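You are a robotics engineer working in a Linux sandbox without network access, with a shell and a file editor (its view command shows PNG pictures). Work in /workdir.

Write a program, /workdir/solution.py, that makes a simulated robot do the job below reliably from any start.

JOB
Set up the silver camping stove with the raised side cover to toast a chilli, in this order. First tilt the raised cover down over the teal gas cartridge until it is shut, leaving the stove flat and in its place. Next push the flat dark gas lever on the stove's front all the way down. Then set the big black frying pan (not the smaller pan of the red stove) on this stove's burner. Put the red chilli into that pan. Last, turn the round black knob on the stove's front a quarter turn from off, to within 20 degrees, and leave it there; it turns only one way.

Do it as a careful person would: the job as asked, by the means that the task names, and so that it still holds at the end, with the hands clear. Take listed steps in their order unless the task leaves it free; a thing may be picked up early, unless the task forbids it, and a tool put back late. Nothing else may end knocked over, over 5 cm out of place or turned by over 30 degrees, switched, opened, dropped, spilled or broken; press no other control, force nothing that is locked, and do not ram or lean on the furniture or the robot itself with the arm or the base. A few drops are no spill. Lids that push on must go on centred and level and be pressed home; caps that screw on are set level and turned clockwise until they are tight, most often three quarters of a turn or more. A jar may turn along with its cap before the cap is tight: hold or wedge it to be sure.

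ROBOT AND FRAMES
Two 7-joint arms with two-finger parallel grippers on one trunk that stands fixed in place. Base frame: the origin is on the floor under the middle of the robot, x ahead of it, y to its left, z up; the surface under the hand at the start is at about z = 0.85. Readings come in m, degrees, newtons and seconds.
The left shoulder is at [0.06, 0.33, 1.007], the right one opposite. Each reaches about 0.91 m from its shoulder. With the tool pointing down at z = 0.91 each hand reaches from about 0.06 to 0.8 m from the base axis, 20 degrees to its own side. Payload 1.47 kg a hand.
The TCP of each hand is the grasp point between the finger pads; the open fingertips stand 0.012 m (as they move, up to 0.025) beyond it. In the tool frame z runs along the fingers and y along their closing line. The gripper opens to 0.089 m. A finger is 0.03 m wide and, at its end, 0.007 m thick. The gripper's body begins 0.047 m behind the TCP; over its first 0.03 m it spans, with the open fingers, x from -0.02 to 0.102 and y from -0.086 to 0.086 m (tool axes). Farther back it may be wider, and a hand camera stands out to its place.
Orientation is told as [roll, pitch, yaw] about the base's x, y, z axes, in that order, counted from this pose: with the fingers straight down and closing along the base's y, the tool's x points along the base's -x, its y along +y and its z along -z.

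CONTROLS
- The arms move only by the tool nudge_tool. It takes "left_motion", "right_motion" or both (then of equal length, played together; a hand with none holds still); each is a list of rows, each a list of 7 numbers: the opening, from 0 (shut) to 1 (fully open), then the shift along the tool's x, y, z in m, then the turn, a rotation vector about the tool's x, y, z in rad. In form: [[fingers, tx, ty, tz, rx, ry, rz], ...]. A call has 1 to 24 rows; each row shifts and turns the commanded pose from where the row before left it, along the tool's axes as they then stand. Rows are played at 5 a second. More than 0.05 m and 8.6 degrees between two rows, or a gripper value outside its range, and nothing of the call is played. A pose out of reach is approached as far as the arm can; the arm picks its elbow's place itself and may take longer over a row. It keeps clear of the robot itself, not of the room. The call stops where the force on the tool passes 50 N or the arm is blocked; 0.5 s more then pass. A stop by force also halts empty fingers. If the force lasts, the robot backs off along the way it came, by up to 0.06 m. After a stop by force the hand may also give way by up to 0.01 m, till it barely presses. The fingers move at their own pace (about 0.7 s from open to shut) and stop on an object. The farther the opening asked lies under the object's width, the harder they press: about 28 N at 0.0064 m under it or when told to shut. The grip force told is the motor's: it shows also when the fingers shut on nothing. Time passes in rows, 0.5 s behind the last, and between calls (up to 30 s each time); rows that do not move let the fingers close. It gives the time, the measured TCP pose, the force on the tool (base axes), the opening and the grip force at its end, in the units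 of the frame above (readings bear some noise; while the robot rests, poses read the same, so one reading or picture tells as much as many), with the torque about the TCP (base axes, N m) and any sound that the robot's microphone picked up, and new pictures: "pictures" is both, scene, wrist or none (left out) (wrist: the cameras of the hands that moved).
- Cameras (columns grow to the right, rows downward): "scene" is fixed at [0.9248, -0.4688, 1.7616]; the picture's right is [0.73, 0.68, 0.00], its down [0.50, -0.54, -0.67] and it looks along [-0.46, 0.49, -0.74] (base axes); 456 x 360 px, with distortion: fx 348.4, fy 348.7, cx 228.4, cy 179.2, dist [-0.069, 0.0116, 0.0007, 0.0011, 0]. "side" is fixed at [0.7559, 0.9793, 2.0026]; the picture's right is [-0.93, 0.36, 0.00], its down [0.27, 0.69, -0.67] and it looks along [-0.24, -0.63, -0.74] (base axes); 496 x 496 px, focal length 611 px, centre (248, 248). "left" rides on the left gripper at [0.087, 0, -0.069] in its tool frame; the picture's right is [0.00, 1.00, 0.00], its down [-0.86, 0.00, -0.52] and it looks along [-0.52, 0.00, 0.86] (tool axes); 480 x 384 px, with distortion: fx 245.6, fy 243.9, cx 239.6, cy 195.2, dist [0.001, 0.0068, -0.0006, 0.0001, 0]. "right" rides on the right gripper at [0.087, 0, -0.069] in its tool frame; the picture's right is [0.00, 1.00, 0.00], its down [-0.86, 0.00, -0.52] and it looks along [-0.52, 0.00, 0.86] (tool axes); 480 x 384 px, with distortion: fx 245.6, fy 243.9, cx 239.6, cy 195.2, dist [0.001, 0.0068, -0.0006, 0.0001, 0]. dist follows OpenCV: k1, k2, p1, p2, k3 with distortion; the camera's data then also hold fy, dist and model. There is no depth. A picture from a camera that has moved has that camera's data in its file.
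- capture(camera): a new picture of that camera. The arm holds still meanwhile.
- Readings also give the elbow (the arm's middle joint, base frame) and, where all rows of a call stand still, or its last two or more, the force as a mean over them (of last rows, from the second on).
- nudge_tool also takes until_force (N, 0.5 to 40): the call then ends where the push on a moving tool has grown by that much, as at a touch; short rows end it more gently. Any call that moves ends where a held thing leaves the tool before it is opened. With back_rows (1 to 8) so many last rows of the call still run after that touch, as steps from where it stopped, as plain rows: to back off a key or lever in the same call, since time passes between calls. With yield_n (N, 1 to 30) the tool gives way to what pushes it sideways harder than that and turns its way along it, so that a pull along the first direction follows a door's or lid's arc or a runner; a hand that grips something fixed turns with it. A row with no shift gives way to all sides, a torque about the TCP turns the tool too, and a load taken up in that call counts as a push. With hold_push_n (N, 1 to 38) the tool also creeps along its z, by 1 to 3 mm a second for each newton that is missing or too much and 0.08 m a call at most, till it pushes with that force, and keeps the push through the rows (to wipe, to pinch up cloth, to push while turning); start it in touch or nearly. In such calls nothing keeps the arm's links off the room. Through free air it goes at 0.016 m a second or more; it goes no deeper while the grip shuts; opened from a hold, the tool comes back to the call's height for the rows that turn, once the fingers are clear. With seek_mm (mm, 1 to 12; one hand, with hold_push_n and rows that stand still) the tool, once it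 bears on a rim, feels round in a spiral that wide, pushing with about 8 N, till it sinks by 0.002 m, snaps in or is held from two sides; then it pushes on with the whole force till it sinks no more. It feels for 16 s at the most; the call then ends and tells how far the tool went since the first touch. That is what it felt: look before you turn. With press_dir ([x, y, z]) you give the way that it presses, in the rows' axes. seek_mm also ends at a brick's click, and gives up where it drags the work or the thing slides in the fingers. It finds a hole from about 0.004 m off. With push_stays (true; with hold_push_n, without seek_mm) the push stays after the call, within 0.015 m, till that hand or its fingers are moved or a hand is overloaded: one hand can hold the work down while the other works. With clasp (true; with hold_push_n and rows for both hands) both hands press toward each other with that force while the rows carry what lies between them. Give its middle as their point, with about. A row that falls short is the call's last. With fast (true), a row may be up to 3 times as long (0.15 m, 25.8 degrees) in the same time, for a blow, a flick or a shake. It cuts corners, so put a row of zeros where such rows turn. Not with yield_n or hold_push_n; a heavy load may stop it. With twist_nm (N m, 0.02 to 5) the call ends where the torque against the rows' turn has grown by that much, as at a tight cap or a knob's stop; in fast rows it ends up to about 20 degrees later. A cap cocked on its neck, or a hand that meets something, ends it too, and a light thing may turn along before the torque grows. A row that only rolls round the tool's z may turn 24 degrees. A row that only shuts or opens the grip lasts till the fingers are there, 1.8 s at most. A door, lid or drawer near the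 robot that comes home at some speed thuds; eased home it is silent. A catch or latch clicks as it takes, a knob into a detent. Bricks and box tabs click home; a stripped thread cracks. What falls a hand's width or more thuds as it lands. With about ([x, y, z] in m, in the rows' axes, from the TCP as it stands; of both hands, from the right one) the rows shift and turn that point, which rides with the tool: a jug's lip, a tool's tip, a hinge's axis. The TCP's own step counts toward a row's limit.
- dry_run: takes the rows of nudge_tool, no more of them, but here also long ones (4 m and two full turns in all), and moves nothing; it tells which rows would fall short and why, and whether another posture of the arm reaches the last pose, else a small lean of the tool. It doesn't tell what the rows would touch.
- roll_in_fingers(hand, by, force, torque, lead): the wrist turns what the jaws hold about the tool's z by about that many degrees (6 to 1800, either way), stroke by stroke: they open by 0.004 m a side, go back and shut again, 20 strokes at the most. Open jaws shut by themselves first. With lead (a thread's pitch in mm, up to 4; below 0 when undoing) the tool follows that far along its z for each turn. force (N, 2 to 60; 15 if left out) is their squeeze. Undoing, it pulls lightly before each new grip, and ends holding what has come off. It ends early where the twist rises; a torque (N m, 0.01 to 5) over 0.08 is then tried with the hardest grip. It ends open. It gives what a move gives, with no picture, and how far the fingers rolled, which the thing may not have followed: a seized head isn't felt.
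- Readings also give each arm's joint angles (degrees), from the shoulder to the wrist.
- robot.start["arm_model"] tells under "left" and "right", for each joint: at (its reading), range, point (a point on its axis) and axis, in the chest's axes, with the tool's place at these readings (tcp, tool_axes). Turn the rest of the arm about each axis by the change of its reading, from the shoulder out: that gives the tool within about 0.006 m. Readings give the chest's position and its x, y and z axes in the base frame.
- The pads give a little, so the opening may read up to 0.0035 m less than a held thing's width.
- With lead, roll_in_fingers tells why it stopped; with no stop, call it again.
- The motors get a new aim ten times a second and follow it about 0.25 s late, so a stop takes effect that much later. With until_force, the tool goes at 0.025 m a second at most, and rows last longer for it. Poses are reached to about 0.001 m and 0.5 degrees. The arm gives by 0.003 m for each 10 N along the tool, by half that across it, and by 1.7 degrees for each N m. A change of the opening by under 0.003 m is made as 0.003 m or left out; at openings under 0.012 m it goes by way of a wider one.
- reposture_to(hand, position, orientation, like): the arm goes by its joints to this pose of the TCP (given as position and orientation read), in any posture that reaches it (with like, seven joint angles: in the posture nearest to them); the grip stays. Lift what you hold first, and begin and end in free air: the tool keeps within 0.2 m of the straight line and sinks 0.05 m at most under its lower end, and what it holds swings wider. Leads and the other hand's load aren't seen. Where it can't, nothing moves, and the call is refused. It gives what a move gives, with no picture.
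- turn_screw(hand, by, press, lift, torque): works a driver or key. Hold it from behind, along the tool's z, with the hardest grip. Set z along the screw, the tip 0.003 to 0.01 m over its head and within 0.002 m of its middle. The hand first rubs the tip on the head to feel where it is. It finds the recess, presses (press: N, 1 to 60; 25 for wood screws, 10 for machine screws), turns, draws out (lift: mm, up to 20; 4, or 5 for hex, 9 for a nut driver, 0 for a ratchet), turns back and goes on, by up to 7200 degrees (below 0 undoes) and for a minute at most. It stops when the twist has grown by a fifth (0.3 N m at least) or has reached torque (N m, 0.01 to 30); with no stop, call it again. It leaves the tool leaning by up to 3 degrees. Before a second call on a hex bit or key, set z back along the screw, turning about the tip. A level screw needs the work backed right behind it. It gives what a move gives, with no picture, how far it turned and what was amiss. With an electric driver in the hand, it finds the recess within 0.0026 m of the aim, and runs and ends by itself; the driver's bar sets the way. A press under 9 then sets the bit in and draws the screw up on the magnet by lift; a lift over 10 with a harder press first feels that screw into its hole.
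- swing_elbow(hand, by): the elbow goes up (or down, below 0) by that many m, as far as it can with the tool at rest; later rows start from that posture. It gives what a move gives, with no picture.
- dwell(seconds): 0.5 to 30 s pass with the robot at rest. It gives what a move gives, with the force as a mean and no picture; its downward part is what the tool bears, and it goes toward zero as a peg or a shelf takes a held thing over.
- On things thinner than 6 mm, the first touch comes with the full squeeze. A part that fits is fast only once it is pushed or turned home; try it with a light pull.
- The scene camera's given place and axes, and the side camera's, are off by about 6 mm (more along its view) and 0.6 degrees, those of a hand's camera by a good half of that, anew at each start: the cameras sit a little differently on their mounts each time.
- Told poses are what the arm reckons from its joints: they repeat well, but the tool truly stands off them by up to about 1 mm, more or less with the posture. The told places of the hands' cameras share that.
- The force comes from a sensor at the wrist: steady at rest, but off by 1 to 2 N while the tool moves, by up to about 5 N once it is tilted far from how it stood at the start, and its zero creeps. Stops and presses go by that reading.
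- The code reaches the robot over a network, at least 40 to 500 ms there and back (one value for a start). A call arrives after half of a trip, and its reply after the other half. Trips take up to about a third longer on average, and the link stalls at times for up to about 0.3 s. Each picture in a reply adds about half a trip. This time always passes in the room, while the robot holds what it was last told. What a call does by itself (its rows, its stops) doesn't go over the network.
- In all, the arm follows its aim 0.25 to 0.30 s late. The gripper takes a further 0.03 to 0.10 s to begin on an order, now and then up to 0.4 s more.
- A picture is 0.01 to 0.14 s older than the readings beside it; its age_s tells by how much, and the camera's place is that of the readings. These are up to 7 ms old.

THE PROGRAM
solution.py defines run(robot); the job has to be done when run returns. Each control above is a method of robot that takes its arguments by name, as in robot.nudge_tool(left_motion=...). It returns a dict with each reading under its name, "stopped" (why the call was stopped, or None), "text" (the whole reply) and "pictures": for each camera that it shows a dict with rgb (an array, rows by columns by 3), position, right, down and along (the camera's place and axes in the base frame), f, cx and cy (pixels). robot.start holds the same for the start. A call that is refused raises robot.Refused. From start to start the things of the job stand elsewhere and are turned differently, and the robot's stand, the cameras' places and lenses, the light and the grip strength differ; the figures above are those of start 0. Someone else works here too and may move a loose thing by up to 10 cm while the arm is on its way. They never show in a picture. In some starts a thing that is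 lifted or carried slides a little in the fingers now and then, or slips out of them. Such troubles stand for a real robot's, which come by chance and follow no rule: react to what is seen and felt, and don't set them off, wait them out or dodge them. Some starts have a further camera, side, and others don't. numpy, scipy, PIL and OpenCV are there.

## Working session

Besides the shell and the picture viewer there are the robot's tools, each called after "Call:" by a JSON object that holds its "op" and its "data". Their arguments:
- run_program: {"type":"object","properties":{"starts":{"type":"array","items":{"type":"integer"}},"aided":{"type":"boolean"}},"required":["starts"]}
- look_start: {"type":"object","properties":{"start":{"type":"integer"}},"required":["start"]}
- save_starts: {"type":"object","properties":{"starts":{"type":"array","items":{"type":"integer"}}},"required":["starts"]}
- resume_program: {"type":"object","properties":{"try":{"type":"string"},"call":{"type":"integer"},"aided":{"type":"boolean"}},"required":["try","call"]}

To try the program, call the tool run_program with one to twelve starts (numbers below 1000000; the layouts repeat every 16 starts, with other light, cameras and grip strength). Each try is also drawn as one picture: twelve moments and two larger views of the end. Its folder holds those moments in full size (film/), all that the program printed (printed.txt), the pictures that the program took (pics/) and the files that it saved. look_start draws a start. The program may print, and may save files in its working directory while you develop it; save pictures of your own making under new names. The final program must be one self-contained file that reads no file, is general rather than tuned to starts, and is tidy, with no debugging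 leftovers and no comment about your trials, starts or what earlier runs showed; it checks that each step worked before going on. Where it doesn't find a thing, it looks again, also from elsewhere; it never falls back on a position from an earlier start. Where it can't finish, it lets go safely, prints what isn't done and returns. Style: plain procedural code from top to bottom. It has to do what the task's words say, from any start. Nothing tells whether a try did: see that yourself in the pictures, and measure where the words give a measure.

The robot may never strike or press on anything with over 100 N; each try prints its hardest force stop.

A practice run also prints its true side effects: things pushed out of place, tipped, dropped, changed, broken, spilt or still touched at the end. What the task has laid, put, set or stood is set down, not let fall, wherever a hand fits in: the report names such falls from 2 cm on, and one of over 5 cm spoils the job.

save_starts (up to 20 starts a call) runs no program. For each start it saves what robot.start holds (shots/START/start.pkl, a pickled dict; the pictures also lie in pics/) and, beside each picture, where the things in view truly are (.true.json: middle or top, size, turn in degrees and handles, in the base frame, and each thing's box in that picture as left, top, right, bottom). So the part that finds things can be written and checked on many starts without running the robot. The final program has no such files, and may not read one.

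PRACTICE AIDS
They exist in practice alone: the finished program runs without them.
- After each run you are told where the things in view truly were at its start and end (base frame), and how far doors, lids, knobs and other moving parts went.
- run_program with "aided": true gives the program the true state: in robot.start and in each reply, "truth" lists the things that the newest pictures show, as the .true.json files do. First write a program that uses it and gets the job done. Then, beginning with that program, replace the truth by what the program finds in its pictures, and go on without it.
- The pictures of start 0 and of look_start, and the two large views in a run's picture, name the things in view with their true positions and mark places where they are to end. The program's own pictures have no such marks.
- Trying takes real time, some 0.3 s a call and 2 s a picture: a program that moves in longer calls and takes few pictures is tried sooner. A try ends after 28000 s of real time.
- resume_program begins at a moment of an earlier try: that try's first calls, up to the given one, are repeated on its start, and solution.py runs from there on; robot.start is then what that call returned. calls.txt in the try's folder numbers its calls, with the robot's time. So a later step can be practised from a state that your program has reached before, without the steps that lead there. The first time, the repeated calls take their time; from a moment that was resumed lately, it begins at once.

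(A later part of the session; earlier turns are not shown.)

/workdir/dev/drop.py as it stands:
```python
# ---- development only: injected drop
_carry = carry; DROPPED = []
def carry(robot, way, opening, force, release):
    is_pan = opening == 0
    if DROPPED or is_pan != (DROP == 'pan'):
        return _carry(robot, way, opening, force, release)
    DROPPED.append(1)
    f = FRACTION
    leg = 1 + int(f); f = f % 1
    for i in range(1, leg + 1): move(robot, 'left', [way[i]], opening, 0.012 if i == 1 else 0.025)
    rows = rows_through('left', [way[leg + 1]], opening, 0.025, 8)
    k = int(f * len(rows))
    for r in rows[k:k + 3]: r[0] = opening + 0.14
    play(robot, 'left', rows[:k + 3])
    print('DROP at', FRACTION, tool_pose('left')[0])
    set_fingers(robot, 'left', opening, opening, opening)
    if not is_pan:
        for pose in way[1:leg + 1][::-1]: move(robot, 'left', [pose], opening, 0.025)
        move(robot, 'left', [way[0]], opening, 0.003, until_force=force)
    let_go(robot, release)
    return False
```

```bash
cd /workdir && python3 tools/scan.py 'runs/020_*'; cat > dev/chtest.py <<'EOF'
FRACTIONS = {3596: 0.3, 3571: 0.7, 3716: 1.0, 3718: 1.8, 3585: 2.0, 3765: 1.3}
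DROP = 'chilli'
_run = run
def turn_knob(robot, stove): return False
def run(robot):
    global FRACTION
    key = int(round(robot.start['left_position'][0] * 1e4))
    FRACTION = FRACTIONS.get(key, 0.5)
    _run(robot)
EOF
cat dev/head.py dev/see.py dev/steps.py dev/tail.py dev/drop.py dev/chtest.py > solution.py
```

```text
020_start32 mount ['0.74', '0.82'] chilli searches 1 pan 2 knob ['0.0', '92.0'] grip (4.3, 5.1)
     pan down at [0.4405, -0.0241, 0.9791]
     = find_chilli None
020_start33 mount ['0.80', '0.79'] chilli searches 1 pan 2 knob ['0.0', '92.0'] grip (2.7, 6.1)
     = find_chilli None
020_start35 mount ['0.80', '0.79'] chilli searches 1 pan 2 knob ['0.0', '92.0'] grip (4.9, 5.8)
     = find_chilli None
020_start39 mount ['0.83', '0.76'] chilli searches 1 pan 2 knob ['0.0', '90.0'] grip (5.6, 6.3)
     = find_chilli None
020_start42 mount ['0.79', '0.82'] chilli searches 1 pan 2 knob ['0.0', '90.0'] grip (4.2, 5.2)
     = find_chilli None
020_start45 mount ['0.76', '0.78'] chilli searches 1 pan 2 knob ['0.0', '92.0'] grip (5.3, 10.6)
     = find_chilli None
     move_chilli/carry/move 122.1 grip 10.6 gap 0.0164
```

Call:
{"op": "run_program", "data": {"starts": [1,2,4,5,7,12], "aided": true}}

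```text
start 1: the program ran to its end; ended at 236 s after 146 calls; force stops 0; side effects: none; picture: runs/021_start1/film.png
truly, at the start (base frame, m): silver stove cartridge cover middle [0.562, -0.266, 0.96], turned to 70.0 degrees (shut 0.0, open 110.0); silver stove gas lever middle [0.417, -0.146, 0.898], slid to 0.0 (shut 0.0, open 0.022); frying pan middle [0.485, 0.25, 0.884], turned 180.0 degrees; silver stove ring top [0.565, -0.058, 0.931], turned 180.0 degrees; chilli middle [0.759, 0.435, 0.86], turned -148.0 degrees; silver stove knob middle [0.42, -0.213, 0.885], turned to 0.0 degrees (shut 0.0, open 140.0); silver stove middle [0.565, -0.093, 0.894], turned 180.0 degrees; silver stove gas valve middle [0.463, -0.213, 0.895], slid to 0.0 (shut 0.0, open 0.011); gas cartridge middle [0.565, -0.213, 0.902], turned 7.0 degrees
truly, at the end (base frame, m): silver stove cartridge cover middle [0.562, -0.215, 0.934], turned to -0.0 degrees (shut 0.0, open 110.0); silver stove gas lever middle [0.417, -0.146, 0.876], slid to 0.022 (shut 0.0, open 0.022); frying pan middle [0.48, -0.064, 0.965], turned -176.0 degrees; silver stove ring top [0.565, -0.058, 0.931], turned 180.0 degrees; chilli middle [0.564, -0.052, 0.942], turned 153.0 degrees; silver stove knob middle [0.42, -0.213, 0.885], turned to 0.0 degrees (shut 0.0, open 140.0); silver stove middle [0.565, -0.093, 0.894], turned 180.0 degrees; silver stove gas valve middle [0.474, -0.213, 0.895], slid to 0.011 (shut 0.0, open 0.011); gas cartridge middle [0.566, -0.213, 0.902], turned 52.0 degrees; wooden spoon middle [0.43, 0.5, 0.858], turned -85.0 degrees; silver stove cartridge clamp middle [0.658, -0.213, 0.908], slid to 0.0122 (shut 0.0, open 0.012); lemongrass stalk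 middle [0.569, -0.479, 0.858], turned 167.0 degrees
truly, parts that move: silver stove cartridge cover turns from 0 (shut) to 110 (open) degrees: 70 at the start, -0 to 70 on the way, -0 at the end; silver stove gas lever slides from 0 (shut) to 22 (open) mm: 0 at the start, 0 to 22 on the way, 22 at the end; silver stove knob turns from 0 (shut) to 140 (open) degrees: 0 at the start, 0 to 0 on the way, 0 at the end; silver stove gas valve slides from 0 (shut) to 11 (open) mm: 0 at the start, 0 to 11 on the way, 11 at the end; silver stove cartridge clamp slides from 0 (shut) to 12 (open) mm: 0 at the start, 0 to 12.2 on the way, 12.2 at the end
DROP at 0.3 [0.6953 0.2905 0.9646]
Not done: turn the knob a quarter turn.

start 2: the program ran to its end; ended at 279 s after 175 calls; force stops 0; side effects: none; picture: runs/021_start2/film.png
truly, at the start (base frame, m): silver stove cartridge cover middle [0.477, -0.219, 0.96], turned to 70.1 degrees (shut 0.0, open 110.0); silver stove gas lever middle [0.323, -0.11, 0.898], slid to 0.0 (shut 0.0, open 0.022); frying pan middle [0.485, 0.3, 0.884], turned 180.0 degrees; silver stove ring top [0.464, -0.011, 0.931], turned -176.0 degrees; chilli middle [0.783, 0.348, 0.86], turned -16.0 degrees; silver stove knob middle [0.331, -0.176, 0.885], turned to 0.0 degrees (shut 0.0, open 140.0); silver stove middle [0.467, -0.046, 0.894], turned -176.0 degrees; silver stove gas valve middle [0.374, -0.173, 0.895], slid to 0.0 (shut 0.0, open 0.011); gas cartridge middle [0.476, -0.166, 0.902], turned -5.0 degrees; silver stove cartridge clamp middle [0.581, -0.158, 0.908], slid to 0.0 (shut 0.0, open 0.012)
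truly, at the end (base frame, m): silver stove cartridge cover middle [0.473, -0.168, 0.934], turned to -0.0 degrees (shut 0.0, open 110.0); silver stove gas lever middle [0.323, -0.11, 0.876], slid to 0.022 (shut 0.0, open 0.022); frying pan middle [0.379, -0.022, 0.965], turned -171.0 degrees; silver stove ring top [0.464, -0.011, 0.931], turned -176.0 degrees; chilli middle [0.464, -0.002, 0.944], turned -61.0 degrees; silver stove knob middle [0.331, -0.176, 0.885], turned to 0.0 degrees (shut 0.0, open 140.0); silver stove middle [0.467, -0.046, 0.894], turned -176.0 degrees; silver stove gas valve middle [0.385, -0.172, 0.895], slid to 0.011 (shut 0.0, open 0.011); gas cartridge middle [0.476, -0.166, 0.902], turned 45.0 degrees; silver stove cartridge clamp middle [0.569, -0.159, 0.908], slid to 0.0122 (shut 0.0, open 0.012); lemongrass stalk middle [0.569, -0.429, 0.858], turned 167.0 degrees; lemongrass stalk middle [0.579, -0.464, 0.857], turned 172.0 degrees; wooden spoon middle [0.43, 0.55, 0.858], turned -85.0 degrees
truly, parts that move: silver stove cartridge cover turns from 0 (shut) to 110 (open) degrees: 70.1 at the start, -0 to 70.1 on the way, -0 at the end; silver stove gas lever slides from 0 (shut) to 22 (open) mm: 0 at the start, 0 to 22 on the way, 22 at the end; silver stove knob turns from 0 (shut) to 140 (open) degrees: 0 at the start, 0 to 0 on the way, 0 at the end; silver stove gas valve slides from 0 (shut) to 11 (open) mm: 0 at the start, 0 to 11 on the way, 11 at the end; silver stove cartridge clamp slides from 0 (shut) to 12 (open) mm: 0 at the start, 0 to 12.2 on the way, 12.2 at the end
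DROP at 0.7 [0.5853 0.1496 1.0113]
Not done: turn the knob a quarter turn.

start 4: the program ran to its end; ended at 298 s after 193 calls; force stops 0; side effects: cold chilli was dropped, not set down; chilli was let fall 7 cm into its place; picture: runs/021_start4/film.png
truly, at the start (base frame, m): silver stove cartridge cover middle [0.469, -0.261, 0.96], turned to 70.1 degrees (shut 0.0, open 110.0); silver stove gas lever middle [0.342, -0.122, 0.898], slid to 0.0 (shut 0.0, open 0.022); frying pan middle [0.485, 0.25, 0.884], turned 180.0 degrees; silver stove ring top [0.501, -0.056, 0.931], turned 172.0 degrees; chilli middle [0.701, 0.473, 0.86], turned 38.0 degrees; silver stove knob middle [0.335, -0.188, 0.885], turned to 0.0 degrees (shut 0.0, open 140.0); silver stove middle [0.496, -0.09, 0.894], turned 172.0 degrees; silver stove gas valve middle [0.378, -0.195, 0.895], slid to 0.0 (shut 0.0, open 0.011); gas cartridge middle [0.479, -0.209, 0.902], turned -20.0 degrees; silver stove cartridge clamp middle [0.583, -0.224, 0.908], slid to 0.0 (shut 0.0, open 0.012)
truly, at the end (base frame, m): silver stove cartridge cover middle [0.476, -0.21, 0.934], turned to -0.0 degrees (shut 0.0, open 110.0); silver stove gas lever middle [0.342, -0.122, 0.876], slid to 0.022 (shut 0.0, open 0.022); frying pan middle [0.416, -0.046, 0.965], turned 176.0 degrees; silver stove ring top [0.501, -0.056, 0.931], turned 172.0 degrees; chilli middle [0.565, 0.051, 0.915], turned -31.0 degrees; silver stove knob middle [0.335, -0.188, 0.885], turned to 0.0 degrees (shut 0.0, open 140.0); silver stove middle [0.496, -0.09, 0.894], turned 172.0 degrees; wooden spoon middle [0.43, 0.5, 0.858], turned -85.0 degrees; lemongrass stalk middle [0.569, -0.479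, 0.858], turned 167.0 degrees
truly, parts that move: silver stove cartridge cover turns from 0 (shut) to 110 (open) degrees: 70.1 at the start, -0 to 70.1 on the way, -0 at the end; silver stove gas lever slides from 0 (shut) to 22 (open) mm: 0 at the start, 0 to 22 on the way, 22 at the end; silver stove knob turns from 0 (shut) to 140 (open) degrees: 0 at the start, 0 to 0 on the way, 0 at the end; silver stove gas valve slides from 0 (shut) to 11 (open) mm: 0 at the start, 0 to 11 on the way, 11 at the end; silver stove cartridge clamp slides from 0 (shut) to 12 (open) mm: 0 at the start, 0 to 12.2 on the way, 12.2 at the end
DROP at 1.0 [0.5909 0.0594 1.0191]
Not done: put the chilli into the pan; turn the knob a quarter turn.

start 5: the program ran to its end; ended at 241 s after 157 calls; force stops 0; side effects: chilli was let fall 5 cm into its place; picture: runs/021_start5/film.png
truly, at the start (base frame, m): silver stove cartridge cover middle [0.612, -0.266, 0.96], turned to 70.0 degrees (shut 0.0, open 110.0); silver stove gas lever middle [0.467, -0.146, 0.898], slid to 0.0 (shut 0.0, open 0.022); frying pan middle [0.535, 0.25, 0.884], turned 180.0 degrees; silver stove ring top [0.615, -0.058, 0.931], turned 180.0 degrees; chilli middle [0.791, 0.324, 0.86], turned 101.0 degrees; silver stove knob middle [0.47, -0.213, 0.885], turned to 0.0 degrees (shut 0.0, open 140.0); silver stove middle [0.615, -0.093, 0.894], turned 180.0 degrees; chopping block middle [0.638, -0.705, 0.87], turned 180.0 degrees
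truly, at the end (base frame, m): silver stove cartridge cover middle [0.612, -0.215, 0.934], turned to -0.0 degrees (shut 0.0, open 110.0); silver stove gas lever middle [0.467, -0.146, 0.876], slid to 0.022 (shut 0.0, open 0.022); frying pan middle [0.529, -0.061, 0.965], turned -177.0 degrees; silver stove ring top [0.615, -0.058, 0.931], turned 180.0 degrees; chilli middle [0.615, -0.058, 0.942], turned 83.0 degrees; silver stove knob middle [0.47, -0.213, 0.885], turned to 0.0 degrees (shut 0.0, open 140.0); silver stove middle [0.615, -0.093, 0.894], turned 180.0 degrees; silver stove gas valve middle [0.524, -0.213, 0.895], slid to 0.011 (shut 0.0, open 0.011); gas cartridge middle [0.616, -0.213, 0.902], turned 72.0 degrees; wooden spoon middle [0.48, 0.5, 0.858], turned -85.0 degrees
truly, parts that move: silver stove cartridge cover turns from 0 (shut) to 110 (open) degrees: 70 at the start, -0 to 70 on the way, -0 at the end; silver stove gas lever slides from 0 (shut) to 22 (open) mm: 0 at the start, 0 to 22 on the way, 22 at the end; silver stove knob turns from 0 (shut) to 140 (open) degrees: 0 at the start, 0 to 0 on the way, 0 at the end; silver stove gas valve slides from 0 (shut) to 11 (open) mm: 0 at the start, 0 to 11 on the way, 11 at the end; silver stove cartridge clamp slides from 0 (shut) to 12 (open) mm: 0 at the start, 0 to 12.2 on the way, 12.2 at the end
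DROP at 1.8 [ 0.6228 -0.0399  1.02  ]
Not done: turn the knob a quarter turn.

start 7: the program ran to its end; ended at 221 s after 151 calls; force stops 0; side effects: cold chilli was dropped, not set down; chilli was let fall 5 cm into its place; picture: runs/021_start7/film.png
truly, at the start (base frame, m): silver stove cartridge cover middle [0.492, -0.266, 0.96], turned to 70.1 degrees (shut 0.0, open 110.0); silver stove gas lever middle [0.351, -0.14, 0.898], slid to 0.0 (shut 0.0, open 0.022); frying pan middle [0.435, 0.25, 0.884], turned 180.0 degrees; silver stove ring top [0.503, -0.058, 0.931], turned 178.0 degrees; chilli middle [0.733, 0.462, 0.86], turned -83.0 degrees; silver stove knob middle [0.351, -0.207, 0.885], turned to 0.0 degrees (shut 0.0, open 140.0); silver stove middle [0.501, -0.093, 0.894], turned 178.0 degrees; chopping block middle [0.538, -0.705, 0.87], turned 180.0 degrees; lemongrass stalk middle [0.529, -0.514, 0.857], turned 172.0 degrees; lemongrass stalk middle [0.519, -0.479, 0.858], turned 167.0 degrees
truly, at the end (base frame, m): silver stove cartridge cover middle [0.494, -0.214, 0.934], turned to -0.0 degrees (shut 0.0, open 110.0); silver stove gas lever middle [0.351, -0.14, 0.876], slid to 0.022 (shut 0.0, open 0.022); frying pan middle [0.417, -0.06, 0.965], turned -179.0 degrees; silver stove ring top [0.503, -0.058, 0.931], turned 178.0 degrees; chilli middle [0.5, -0.057, 0.944], turned -136.0 degrees; silver stove knob middle [0.351, -0.207, 0.885], turned to 0.0 degrees (shut 0.0, open 140.0); silver stove middle [0.501, -0.093, 0.894], turned 178.0 degrees; silver stove gas valve middle [0.406, -0.209, 0.895], slid to 0.011 (shut 0.0, open 0.011); gas cartridge middle [0.497, -0.213, 0.902], turned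 28.0 degrees; silver stove cartridge clamp middle [0.59, -0.217, 0.908], slid to 0.0122 (shut 0.0, open 0.012); lemongrass stalk middle [0.519, -0.479, 0.858], turned 167.0 degrees; wooden spoon middle [0.38, 0.5, 0.858], turned -85.0 degrees; lemongrass stalk middle [0.529, -0.514, 0.857], turned 172.0 degrees
truly, parts that move: silver stove cartridge cover turns from 0 (shut) to 110 (open) degrees: 70.1 at the start, -0 to 70.1 on the way, -0 at the end; silver stove gas lever slides from 0 (shut) to 22 (open) mm: 0 at the start, 0 to 22 on the way, 22 at the end; silver stove knob turns from 0 (shut) to 140 (open) degrees: 0 at the start, 0 to 0 on the way, 0 at the end; silver stove gas valve slides from 0 (shut) to 11 (open) mm: 0 at the start, 0 to 11 on the way, 11 at the end; silver stove cartridge clamp slides from 0 (shut) to 12 (open) mm: 0 at the start, 0 to 12.2 on the way, 12.2 at the end
DROP at 2.0 [ 0.4873 -0.0721  0.9796]
Not done: turn the knob a quarter turn.

start 12: the program ran to its end; ended at 209 s after 148 calls; force stops 0; side effects: none; picture: runs/021_start12/film.png
truly, at the start (base frame, m): silver stove cartridge cover middle [0.562, -0.316, 0.96], turned to 70.0 degrees (shut 0.0, open 110.0); silver stove gas lever middle [0.417, -0.196, 0.898], slid to 0.0 (shut 0.0, open 0.022); frying pan middle [0.485, 0.2, 0.884], turned 180.0 degrees; silver stove ring top [0.565, -0.108, 0.931], turned 180.0 degrees; chilli middle [0.72, 0.454, 0.86], turned -148.0 degrees; silver stove knob middle [0.42, -0.263, 0.885], turned to 0.0 degrees (shut 0.0, open 140.0); silver stove middle [0.565, -0.143, 0.894], turned 180.0 degrees; silver stove gas valve middle [0.463, -0.263, 0.895], slid to 0.0 (shut 0.0, open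 0.011); gas cartridge middle [0.565, -0.263, 0.902], turned 7.0 degrees
truly, at the end (base frame, m): silver stove cartridge cover middle [0.562, -0.265, 0.934], turned to -0.0 degrees (shut 0.0, open 110.0); silver stove gas lever middle [0.417, -0.196, 0.876], slid to 0.022 (shut 0.0, open 0.022); frying pan middle [0.477, -0.115, 0.965], turned -176.0 degrees; silver stove ring top [0.565, -0.108, 0.931], turned 180.0 degrees; chilli middle [0.565, -0.104, 0.942], turned -164.0 degrees; silver stove knob middle [0.42, -0.263, 0.885], turned to 0.0 degrees (shut 0.0, open 140.0); silver stove middle [0.565, -0.143, 0.894], turned 180.0 degrees; silver stove gas valve middle [0.474, -0.263, 0.895], slid to 0.011 (shut 0.0, open 0.011); gas cartridge middle [0.566, -0.263, 0.902], turned 53.0 degrees; wooden spoon middle [0.43, 0.45, 0.858], turned -85.0 degrees; silver stove cartridge clamp middle [0.658, -0.263, 0.908], slid to 0.0122 (shut 0.0, open 0.012); tongs middle [0.534, 0.493, 0.865], turned -95.0 degrees
truly, parts that move: silver stove cartridge cover turns from 0 (shut) to 110 (open) degrees: 70 at the start, -0 to 70 on the way, -0 at the end; silver stove gas lever slides from 0 (shut) to 22 (open) mm: 0 at the start, 0 to 22 on the way, 22 at the end; silver stove knob turns from 0 (shut) to 140 (open) degrees: 0 at the start, 0 to 0 on the way, 0 at the end; silver stove gas valve slides from 0 (shut) to 11 (open) mm: 0 at the start, 0 to 11 on the way, 11 at the end; silver stove cartridge clamp slides from 0 (shut) to 12 (open) mm: 0 at the start, 0 to 12.2 on the way, 12.2 at the end
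DROP at 1.3 [ 0.5918 -0.025   1.0196]
Not done: turn the knob a quarter turn.
```

```bash
cd /workdir && for s in 5 7 12; do echo "=== $s"; awk '/search_chilli/{f=1} f' runs/021_start$s/log.txt | grep -v grip_gently/set | grep -v 'strength' | cut -c1-200 | tail -n +14 | head -70; done
```

```text
=== 5
  = grip_gently 0.13400900900900908
move_chilli/carry/move 140.5 [0.7784, 0.3479, 0.9179] [-5.5, 1.3, 107.2] F [0.0, 0.0, -0.5] gap 0.014 5.2 q7 -80.2  
move_chilli/carry/move 143.1 [0.7147, 0.176, 1.0207] [-5.4, 1.6, 91.5] F [0.1, -0.3, -0.7] gap 0.014 4.5 q7 -80.1  
put_chilli/move_chilli/carry 145.8 [0.6228, -0.0399, 1.02] [-5.9, 1.6, 71.6] F [0.2, -0.1, -0.1] gap 0.0245 0.1 q7 -78.5  
move_chilli/carry/set_fingers 147.3 [0.6226, -0.04, 1.0198] [-5.9, 1.7, 71.5] F [-0.1, -0.4, -0.2] gap 0.0124 0.1 q7 -78.5  
move_chilli/carry/move 150.0 [0.7141, 0.1746, 1.0199] [-5.9, 1.9, 91.0] F [0.1, -0.3, 0.0] gap 0.0124 0.0 q7 -81.1  
move_chilli/carry/move 152.6 [0.7775, 0.3479, 0.9188] [-5.7, 1.8, 107.5] F [0.2, -0.5, 0.1] gap 0.0124 0.0 q7 -79.9  
move_chilli/carry/move 156.6 [0.7822, 0.3485, 0.8765] [-5.3, 1.6, 107.0] F [-0.3, -0.2, 0.9] gap 0.0124 0.0 q7 -80.6 STOP stopped in row 15 (left hand): the force on the tool changed by as muc 
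carry/let_go/set_fingers 158.1 [0.7822, 0.3486, 0.877] [-5.3, 1.6, 106.9] F [0.6, 0.0, 1.0] gap 0.0353 0.1 q7 -80.6  
let_go/draw_back/move 160.0 [0.7749, 0.3488, 0.9554] [-5.3, 1.6, 107.0] F [0.2, -0.3, -0.2] gap 0.0353 0.1 q7 -79.1  
put_chilli/go_home/move 162.9 [0.6094, 0.3442, 1.1303] [-5.3, 1.6, 107.0] F [0.4, -0.3, 0.3] gap 0.0353 0.1 q7 -77.4  
put_chilli/go_home/move 167.6 [0.4193, 0.2704, 1.2205] [-0.1, 0.0, 15.1] F [0.3, -0.4, 0.1] gap 0.0887 0.0 q7 -152.6  
search_chilli/look_from/move 170.6 [0.5794, 0.415, 1.132] [0.0, 0.1, 24.9] F [0.2, -0.2, -0.2] gap 0.0887 0.0 q7 -168.0  
  shot 18 search_chilli
  = find_chilli None
  = find_chilli None
search_chilli/look_from/move 175.1 [0.5865, 0.2288, 1.1298] [-0.1, 0.1, 5.1] F [-0.2, -0.3, 0.1] gap 0.0887 0.0 q7 -166.2  
  shot 19 search_chilli
  = find_chilli [ 0.6228 -0.0037 0.085 96.5206]
put_chilli/move_chilli/move 185.4 [0.6229, -0.0035, 1.0343] [0.2, 0.1, -83.6] F [0.2, -0.1, 0.2] gap 0.036 0.2 q7 120.6  
  shot 20 put_chilli/move_chilli
  = find_chilli [ 0.625 -0.0113 0.085 80.4266]
put_chilli/move_chilli/move 188.2 [0.6244, -0.0113, 0.9948] [0.2, 0.1, -83.6] F [0.1, -0.3, -0.3] gap 0.036 0.0 q7 120.3  
  shot 21 put_chilli/move_chilli
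  = find_chilli [ 0.6248 -0.0128 0.085 80.0364]
put_chilli/move_chilli/move 190.1 [0.6251, -0.0117, 0.9743] [-0.2, 0.0, -83.6] F [0.4, -0.4, 0.0] gap 0.036 0.1 q7 119.9  
put_chilli/move_chilli/move 192.9 [0.6252, -0.0115, 0.9594] [0.0, 0.0, -83.1] F [0.3, -0.2, 0.5] gap 0.036 0.0 q7 120.1 STOP stopped in row 10 (left hand): the force on the tool changed by as muc 
put_chilli/move_chilli/move 193.8 [0.6253, -0.0112, 0.9616] [0.0, 0.0, -83.1] F [0.4, -0.7, -0.3] gap 0.036 0.0 q7 120.1  
  = grip_gently 0.13400900900900908
carry/carry/move 210.4 [0.6249, -0.0123, 1.0016] [0.0, -0.1, -83.1] F [0.2, -0.4, 0.1] gap 0.014 5.0 q7 121.2  
carry/carry/move 211.5 [0.6191, -0.0383, 0.9797] [2.1, -1.6, -87.7] F [0.3, -0.5, -0.1] gap 0.014 4.3 q7 118.4  
carry/carry/move 214.1 [0.6184, -0.0383, 0.961] [2.5, -2.0, -88.1] F [-0.3, 0.0, 0.6] gap 0.0137 5.3 q7 117.5 STOP stopped in row 9 (left hand): the force on the tool changed by as much 
carry/let_go/set_fingers 215.6 [0.6184, -0.0383, 0.961] [2.5, -2.0, -88.1] F [-0.3, 0.0, 0.2] gap 0.0353 0.1 q7 117.5  
let_go/draw_back/move 217.6 [0.6145, -0.0353, 1.0415] [2.5, -2.0, -88.1] F [0.4, -0.5, -0.3] gap 0.0353 0.0 q7 119.2  
look_at_burner/go_home/move 219.5 [0.5188, 0.0268, 1.1296] [2.6, -2.1, -88.1] F [-0.1, 0.3, 0.4] gap 0.0353 0.0 q7 120.9  
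look_at_burner/go_home/move 227.2 [0.4207, 0.2703, 1.2198] [-0.1, 0.1, 14.8] F [-0.4, -0.2, -0.2] gap 0.0887 0.0 q7 -153.3  
check_stove/look_from/move 230.5 [0.5315, -0.1481, 1.0714] [0.2, 3.8, -0.1] F [-0.2, 0.6, 0.5] gap 0.0887 0.1 q7 -160.7  
  shot 22 check_stove
  = fit_stove [ 0.6145 -0.0928 0. -0.0927]
look_at_burner/look_from/move 232.6 [0.5313, -0.0579, 1.1448] [-0.2, 4.1, -0.1] F [-0.3, 0.5, 0.5] gap 0.0887 0.1 q7 -151.7  
  shot 23 look_at_burner
look_at_burner/go_home/move 236.6 [0.3597, -0.3298, 1.1998] [0.3, 0.2, -25.3] F [-0.3, 0.6, 0.5] gap 0.0887 0.1 q7 -146.5  
  = find_chilli [ 0.6187 -0.0353 0.085 91.0507]
go_home/move 239.0 [0.4195, 0.269, 1.22] [0.4, 0.0, 15.4] F [0.0, -0.5, -0.4] gap 0.0887 0.0 q7 -152.5  
go_home/move 240.9 [0.3599, -0.3308, 1.1999] [0.3, 0.2, -25.3] F [-0.3, 0.7, 0.6] gap 0.0887 0.0 q7 -146.7  
=== 7
  = grip_gently 0.1261261261261262
move_chilli/carry/move 132.7 [0.7358, 0.4424, 0.9171] [0.2, 0.0, 88.6] F [-0.1, -0.2, -0.7] gap 0.0131 6.8 q7 -107.3  
move_chilli/carry/move 136.6 [0.5972, 0.0994, 1.0202] [-0.3, 0.2, 57.5] F [0.3, 0.2, -0.2] gap 0.0131 6.2 q7 -102.1  
move_chilli/carry/move 139.0 [0.4884, -0.0723, 1.0196] [-0.2, -0.1, 37.9] F [0.0, -0.2, 0.0] gap 0.0131 6.5 q7 -100.0  
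put_chilli/move_chilli/carry 140.0 [0.4873, -0.0721, 0.9796] [-0.2, -0.1, 37.9] F [-0.5, 0.1, -0.4] gap 0.0237 0.0 q7 -99.8  
move_chilli/carry/set_fingers 141.5 [0.4874, -0.0718, 0.9791] [-0.2, -0.1, 37.9] F [-0.2, 0.1, -0.4] gap 0.0115 0.0 q7 -99.9  
move_chilli/carry/move 142.5 [0.4871, -0.0722, 1.0198] [-0.2, -0.1, 37.9] F [0.1, -0.3, -0.4] gap 0.0115 0.0 q7 -99.7  
move_chilli/carry/move 145.0 [0.6003, 0.0969, 1.0195] [-0.4, 0.3, 57.4] F [-0.5, -0.3, -0.7] gap 0.0115 0.2 q7 -102.0  
move_chilli/carry/move 148.8 [0.7355, 0.444, 0.9184] [0.4, -0.1, 88.4] F [0.0, 0.0, -0.5] gap 0.0115 0.1 q7 -107.4  
move_chilli/carry/move 152.9 [0.7358, 0.4426, 0.8752] [0.2, -0.2, 88.9] F [-0.7, -0.1, 0.2] gap 0.0112 0.0 q7 -107.5 STOP stopped in row 16 (left hand): the force on the tool changed by as muc 
carry/let_go/set_fingers 154.4 [0.7358, 0.4426, 0.8752] [0.2, -0.2, 88.9] F [-0.3, -0.3, -0.5] gap 0.0352 0.2 q7 -107.4  
let_go/draw_back/move 156.2 [0.7353, 0.4433, 0.9541] [0.2, -0.2, 88.9] F [-0.4, 0.0, -0.9] gap 0.0352 0.0 q7 -105.7  
put_chilli/go_home/move 158.1 [0.6018, 0.4212, 1.13] [0.1, -0.2, 88.8] F [0.2, -0.4, -0.7] gap 0.0352 0.0 q7 -104.6  
put_chilli/go_home/move 161.4 [0.4197, 0.2698, 1.22] [0.2, 0.0, 15.0] F [-0.4, -0.1, -0.4] gap 0.0888 0.0 q7 -153.5  
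search_chilli/look_from/move 164.2 [0.5798, 0.4153, 1.1324] [0.1, -0.2, 24.8] F [0.0, -0.2, -0.6] gap 0.0888 0.1 q7 -167.3  
  shot 18 search_chilli
  = find_chilli None
  = find_chilli None
search_chilli/look_from/move 168.3 [0.5872, 0.2291, 1.1308] [-0.3, 0.2, 5.1] F [0.0, -0.2, -0.2] gap 0.0888 0.1 q7 -165.6  
  shot 19 search_chilli
  = find_chilli None
  = find_chilli None
search_chilli/look_from/move 172.3 [0.4862, -0.0081, 1.1694] [0.1, 0.0, -5.0] F [-0.3, -0.2, -0.2] gap 0.0888 0.1 q7 -146.7  
  shot 20 search_chilli
  = find_chilli [ 0.4866 -0.0809 0.085 216.3434]
put_chilli/move_chilli/move 175.2 [0.4871, -0.0806, 1.035] [0.2, -0.1, 36.3] F [-0.4, -0.3, 0.0] gap 0.0352 0.3 q7 -99.9  
  shot 21 put_chilli/move_chilli
  = find_chilli [ 0.4901 -0.0788 0.085 217.317 ]
put_chilli/move_chilli/move 177.8 [0.4896, -0.0786, 0.9943] [-0.2, 0.1, 36.3] F [-0.2, 0.0, -0.3] gap 0.0352 0.1 q7 -100.3  
  shot 22 put_chilli/move_chilli
  = find_chilli [ 0.4917 -0.078 0.085 216.711 ]
put_chilli/move_chilli/move 179.6 [0.4905, -0.0791, 0.9737] [0.3, 0.0, 36.3] F [-0.4, -0.2, -0.3] gap 0.0352 0.1 q7 -101.0  
put_chilli/move_chilli/move 182.3 [0.491, -0.0794, 0.9594] [-0.1, 0.1, 36.3] F [-0.4, -0.1, 0.1] gap 0.0352 0.5 q7 -101.1 STOP stopped in row 10 (left hand): the force on the tool changed by as muc 
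put_chilli/move_chilli/move 183.2 [0.491, -0.0794, 0.9615] [-0.2, 0.1, 36.3] F [-0.1, -0.3, -0.5] gap 0.0352 0.1 q7 -101.1  
  = grip_gently 0.15765765765765774
carry/carry/move 197.1 [0.4904, -0.0791, 1.0021] [-0.2, 0.1, 36.3] F [-0.2, -0.3, -0.6] gap 0.016 7.0 q7 -100.9  
carry/carry/move 198.7 [0.4869, -0.0723, 0.979] [0.0, -0.4, 39.0] F [-0.4, 0.2, -0.3] gap 0.016 7.1 q7 -98.2  
carry/carry/move 201.0 [0.4869, -0.0715, 0.9613] [-0.2, 0.3, 39.0] F [-0.2, 0.1, 0.3] gap 0.0157 7.0 q7 -98.6 STOP stopped in row 8 (left hand): the force on the tool changed by as much 
carry/let_go/set_fingers 203.2 [0.4868, -0.0717, 0.9605] [-0.2, 0.3, 39.0] F [-0.2, 0.0, -0.5] gap 0.0352 0.0 q7 -98.6  
let_go/draw_back/move 205.1 [0.4869, -0.0707, 1.0403] [-0.2, 0.3, 39.0] F [-0.1, -0.2, -0.7] gap 0.0352 0.1 q7 -98.4  
look_at_burner/go_home/move 206.4 [0.4603, -0.0468, 1.1293] [-0.2, 0.3, 39.0] F [0.0, 0.0, -0.4] gap 0.0352 0.2 q7 -98.0  
look_at_burner/go_home/move 209.7 [0.4203, 0.2696, 1.2201] [0.0, 0.0, 15.3] F [-0.1, -0.1, -0.5] gap 0.0888 0.0 q7 -152.9  
check_stove/look_from/move 212.4 [0.4152, -0.1452, 1.0706] [0.0, 3.7, -2.5] F [0.3, -0.6, 0.4] gap 0.0888 0.0 q7 -150.2  
  shot 23 check_stove
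  = fit_stove [ 0.5009 -0.0935 0. -2.6287]
look_at_burner/look_from/move 214.0 [0.4197, -0.0549, 1.1447] [-0.2, 4.1, -2.6] F [0.1, -0.5, 0.5] gap 0.0888 0.0 q7 -141.2  
  shot 24 look_at_burner
look_at_burner/go_home/move 217.3 [0.3607, -0.328, 1.1991] [-0.5, 0.1, -24.9] F [0.2, -0.4, 0.1] gap 0.0888 0.1 q7 -144.7  
  = find_chilli [ 0.484 -0.0724 0.085 222.2689]
go_home/move 219.3 [0.4192, 0.2706, 1.2201] [0.0, 0.0, 14.8] F [-0.3, 0.1, -0.4] gap 0.0888 0.0 q7 -153.4  
go_home/move 221.0 [0.36, -0.3293, 1.2001] [0.2, 0.0, -24.9] F [0.4, -0.6, 0.3] gap 0.0888 0.1 q7 -145.0  
=== 12
  = grip_gently 0.15765765765765774
move_chilli/carry/move 119.6 [0.7037, 0.443, 0.9171] [0.1, -0.1, 29.0] F [0.0, 0.1, -0.9] gap 0.0168 7.6 q7 -166.8  
move_chilli/carry/move 123.2 [0.6645, 0.0906, 1.0191] [0.2, -0.3, -1.9] F [0.3, 0.1, -0.3] gap 0.0168 7.0 q7 -161.7  
put_chilli/move_chilli/carry 125.1 [0.5918, -0.025, 1.0196] [0.0, 0.0, -14.2] F [0.1, 0.1, -0.6] gap 0.0261 0.1 q7 -161.6  
move_chilli/carry/set_fingers 126.5 [0.5919, -0.0248, 1.0195] [-0.1, 0.1, -14.2] F [0.2, 0.1, -0.6] gap 0.0139 0.2 q7 -161.6  
move_chilli/carry/move 128.3 [0.6636, 0.09, 1.0201] [-0.3, -0.1, -2.1] F [0.2, -0.2, -0.2] gap 0.0139 0.1 q7 -162.2  
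move_chilli/carry/move 132.0 [0.7053, 0.4432, 0.9173] [0.0, 0.1, 28.9] F [0.1, 0.1, -0.4] gap 0.0139 0.0 q7 -167.1  
move_chilli/carry/move 135.9 [0.7052, 0.4436, 0.8756] [0.5, -0.5, 28.9] F [-0.2, 0.0, 0.1] gap 0.0139 0.0 q7 -167.0 STOP stopped in row 15 (left hand): the force on the tool changed by as muc 
carry/let_go/set_fingers 137.3 [0.7052, 0.4436, 0.8756] [0.5, -0.5, 28.9] F [0.2, 0.1, -0.5] gap 0.036 0.0 q7 -167.0  
let_go/draw_back/move 139.2 [0.7049, 0.443, 0.9559] [0.5, -0.5, 28.9] F [0.2, -0.1, -0.5] gap 0.036 0.1 q7 -165.8  
put_chilli/go_home/move 141.8 [0.6018, 0.4247, 1.1282] [0.5, -0.3, 28.9] F [0.4, 0.0, -0.4] gap 0.036 0.0 q7 -163.8  
put_chilli/go_home/move 144.2 [0.4204, 0.2699, 1.2207] [0.0, -0.1, 15.1] F [0.1, 0.1, -0.6] gap 0.0888 0.1 q7 -153.0  
search_chilli/look_from/move 146.9 [0.578, 0.4151, 1.1312] [0.1, 0.2, 24.8] F [0.5, 0.1, -0.4] gap 0.0888 0.0 q7 -167.7  
  shot 18 search_chilli
  = find_chilli None
  = find_chilli None
search_chilli/look_from/move 151.0 [0.5873, 0.2296, 1.1313] [0.1, 0.1, 5.4] F [0.2, 0.0, -0.3] gap 0.0888 0.0 q7 -165.7  
  shot 19 search_chilli
  = find_chilli None
  = find_chilli [ 0.6274 0.0769 0. 204.9779]
put_chilli/move_chilli/move 160.2 [0.6269, 0.097, 0.9467] [11.1, -5.0, -155.8] F [0.3, 0.0, -0.5] gap 0.036 0.2 q7 30.5  
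  shot 20 put_chilli/move_chilli
  = find_chilli [ 0.6258 0.0775 0. 205.0648]
put_chilli/move_chilli/move 162.6 [0.6261, 0.0892, 0.9084] [11.2, -4.9, -155.8] F [0.4, -0.1, -0.3] gap 0.036 0.0 q7 29.4  
  shot 21 put_chilli/move_chilli
  = find_chilli [ 0.6241 0.0768 0. 204.1201]
put_chilli/move_chilli/move 164.3 [0.6256, 0.0864, 0.8884] [10.6, -4.9, -155.3] F [0.3, 0.0, -0.1] gap 0.036 0.2 q7 29.7  
put_chilli/move_chilli/move 166.4 [0.626, 0.084, 0.8795] [10.6, -4.9, -155.3] F [0.4, 0.1, 0.4] gap 0.036 0.0 q7 29.5 STOP stopped in row 8 (left hand): the force on the tool changed by as much 
put_chilli/move_chilli/move 167.2 [0.6258, 0.0842, 0.8819] [10.7, -4.9, -155.3] F [0.3, 0.1, -0.4] gap 0.036 0.2 q7 29.6  
  = grip_gently 0.12612612612612617
carry/carry/move 181.0 [0.6257, 0.0919, 0.9203] [10.6, -4.9, -155.2] F [0.5, 0.0, -0.8] gap 0.0129 4.6 q7 30.9  
carry/carry/move 182.7 [0.6612, 0.0826, 1.0189] [7.0, 6.0, -152.0] F [0.4, 0.2, -0.7] gap 0.0129 4.3 q7 42.3  
carry/carry/move 185.3 [0.5416, -0.1105, 1.0195] [7.0, 6.0, -171.7] F [0.3, -0.1, 0.2] gap 0.0129 4.8 q7 44.3  
carry/carry/move 186.3 [0.5409, -0.108, 0.9798] [7.0, 5.9, -171.7] F [-0.1, 0.0, 0.0] gap 0.0129 5.3 q7 43.8  
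carry/carry/move 188.4 [0.542, -0.109, 0.968] [6.9, 5.8, -171.7] F [0.4, 0.1, -0.3] gap 0.0132 5.2 q7 43.7 STOP stopped in row 7 (left hand): the force on the tool changed by as much 
carry/let_go/set_fingers 189.8 [0.5414, -0.1092, 0.9683] [6.9, 5.8, -171.6] F [0.4, 0.1, -0.4] gap 0.0356 0.0 q7 43.8  
let_go/draw_back/move 191.6 [0.5322, -0.1005, 1.047] [6.5, 5.8, -171.7] F [0.4, -0.2, -0.6] gap 0.0356 0.1 q7 45.1  
look_at_burner/go_home/move 193.2 [0.4657, -0.0409, 1.13] [6.6, 5.8, -171.7] F [0.2, 0.3, -0.2] gap 0.0356 0.0 q7 48.4  
look_at_burner/go_home/move 199.3 [0.4202, 0.27, 1.2203] [0.0, -0.1, 15.1] F [0.5, -0.4, -0.5] gap 0.0888 0.1 q7 -153.2  
check_stove/look_from/move 201.3 [0.4805, -0.1986, 1.0703] [-0.1, 4.1, 0.1] F [0.3, -0.1, 0.5] gap 0.0888 0.1 q7 -162.6  
  shot 22 check_stove
  = fit_stove [ 0.564 -0.1441 0. -0.1913]
look_at_burner/look_from/move 202.8 [0.4807, -0.1084, 1.1449] [-0.1, 4.0, 0.0] F [0.6, -0.3, -0.3] gap 0.0888 0.1 q7 -153.6  
  shot 23 look_at_burner
look_at_burner/go_home/move 205.2 [0.3609, -0.3299, 1.1995] [0.0, 0.0, -25.0] F [0.5, -0.3, 0.1] gap 0.0888 0.1 q7 -146.6  
  = find_chilli [ 0.5465 -0.1127 0.085 189.8046]
go_home/move 207.2 [0.4197, 0.27, 1.22] [0.0, -0.1, 15.1] F [0.3, -0.2, -0.6] gap 0.0888 0.1 q7 -153.2  
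go_home/move 208.9 [0.3603, -0.3302, 1.2002] [0.0, 0.0, -24.9] F [0.2, -0.4, 0.0] gap 0.0888 0.0 q7 -146.6  
```

```bash
cd /workdir
cat > dev/movetest.py <<'EOF'
OFFSETS = {3596: (0.035, 0), 3571: (-0.035, 0.01), 3716: (0.01, 0.05), 3718: (0, -0.04), 3585: (0.07, -0.07), 3765: (0.011, -0.008)}
_run = run; _move_pan = move_pan; DONE = []
def put_chilli(robot, stove): return False
def move_pan(robot, pan, stove):
    if not DONE:
        DONE.append(1); pan = (pan[0] + [*OFFSET, 0], pan[1])
    r = _move_pan(robot, pan, stove); print('move_pan', r); return r
def run(robot):
    global OFFSET
    key = int(round(robot.start['left_position'][0] * 1e4))
    OFFSET = OFFSETS.get(key, (0.02, 0.02)); print('offset', OFFSET)
    _run(robot)
EOF
cat dev/head.py dev/see.py dev/steps.py dev/tail.py dev/movetest.py > solution.py; grep -n "carry/move\|move_pan" runs/020_start32/log.txt | cut -c1-220
```

```text
47:set_pan/move_pan/move 63.5 [0.4812, 0.2815, 0.9647] [-29.9, -0.2, 60.1] F [-0.4, 0.0, 0.0] gap 0.0269 0.0 q7 -131.5  
48:set_pan/move_pan/move 65.9 [0.4996, 0.27, 0.9261] [-29.9, -0.1, 60.1] F [0.1, 0.1, 0.0] gap 0.0269 0.0 q7 -136.3  
49:  shot 11 set_pan/move_pan
51:set_pan/move_pan/move 68.6 [0.5193, 0.2585, 0.8878] [-30.1, -0.1, 59.8] F [-0.2, 0.3, 0.3] gap 0.0269 0.2 q7 -148.9  
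52:  shot 12 set_pan/move_pan
54:set_pan/move_pan/set_fingers 70.4 [0.5194, 0.2578, 0.8882] [-30.0, -0.3, 59.6] F [0.6, -2.4, 2.6] gap 0.0032 25.5 q7 -148.3  
55:move_pan/carry/move 73.2 [0.5182, 0.2608, 1.0109] [-30.2, 0.5, 60.2] F [-0.1, 0.3, -5.5] gap 0.0032 25.3 q7 -125.5  
56:move_pan/carry/move 76.3 [0.4413, -0.0243, 1.012] [-29.9, 0.0, 45.7] F [0.2, 0.6, -5.2] gap 0.0053 26.7 q7 -96.8  
57:move_pan/carry/move 79.9 [0.4405, -0.0241, 0.9791] [-30.8, 0.4, 45.8] F [0.3, 0.0, -1.8] gap 0.0028 25.6 q7 -97.4 STOP stopped in row 15 (left hand): the force on the tool changed by as muc 
91:move_chilli/carry/move 129.4 [0.7576, 0.3936, 0.9173] [0.8, -2.7, -17.0] F [0.1, 0.0, -0.1] gap 0.0168 5.1 q7 144.3  
92:move_chilli/carry/move 133.1 [0.6609, 0.0705, 1.0183] [1.4, -2.5, -44.6] F [0.2, 0.4, -0.3] gap 0.0168 4.8 q7 146.6  
93:move_chilli/carry/move 135.7 [0.5346, -0.1191, 1.0206] [1.0, -2.8, -65.4] F [0.0, 0.1, -0.2] gap 0.0168 5.1 q7 146.6  
94:move_chilli/carry/move 136.8 [0.535, -0.1192, 0.98] [0.9, -2.9, -64.9] F [-0.3, 0.3, 0.2] gap 0.0168 4.9 q7 145.9  
95:move_chilli/carry/move 139.1 [0.5353, -0.1191, 0.9623] [1.3, -2.6, -64.9] F [-0.1, 0.2, 0.0] gap 0.0168 4.3 q7 145.7 STOP stopped in row 8 (left hand): the force on the tool changed by as much 
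```

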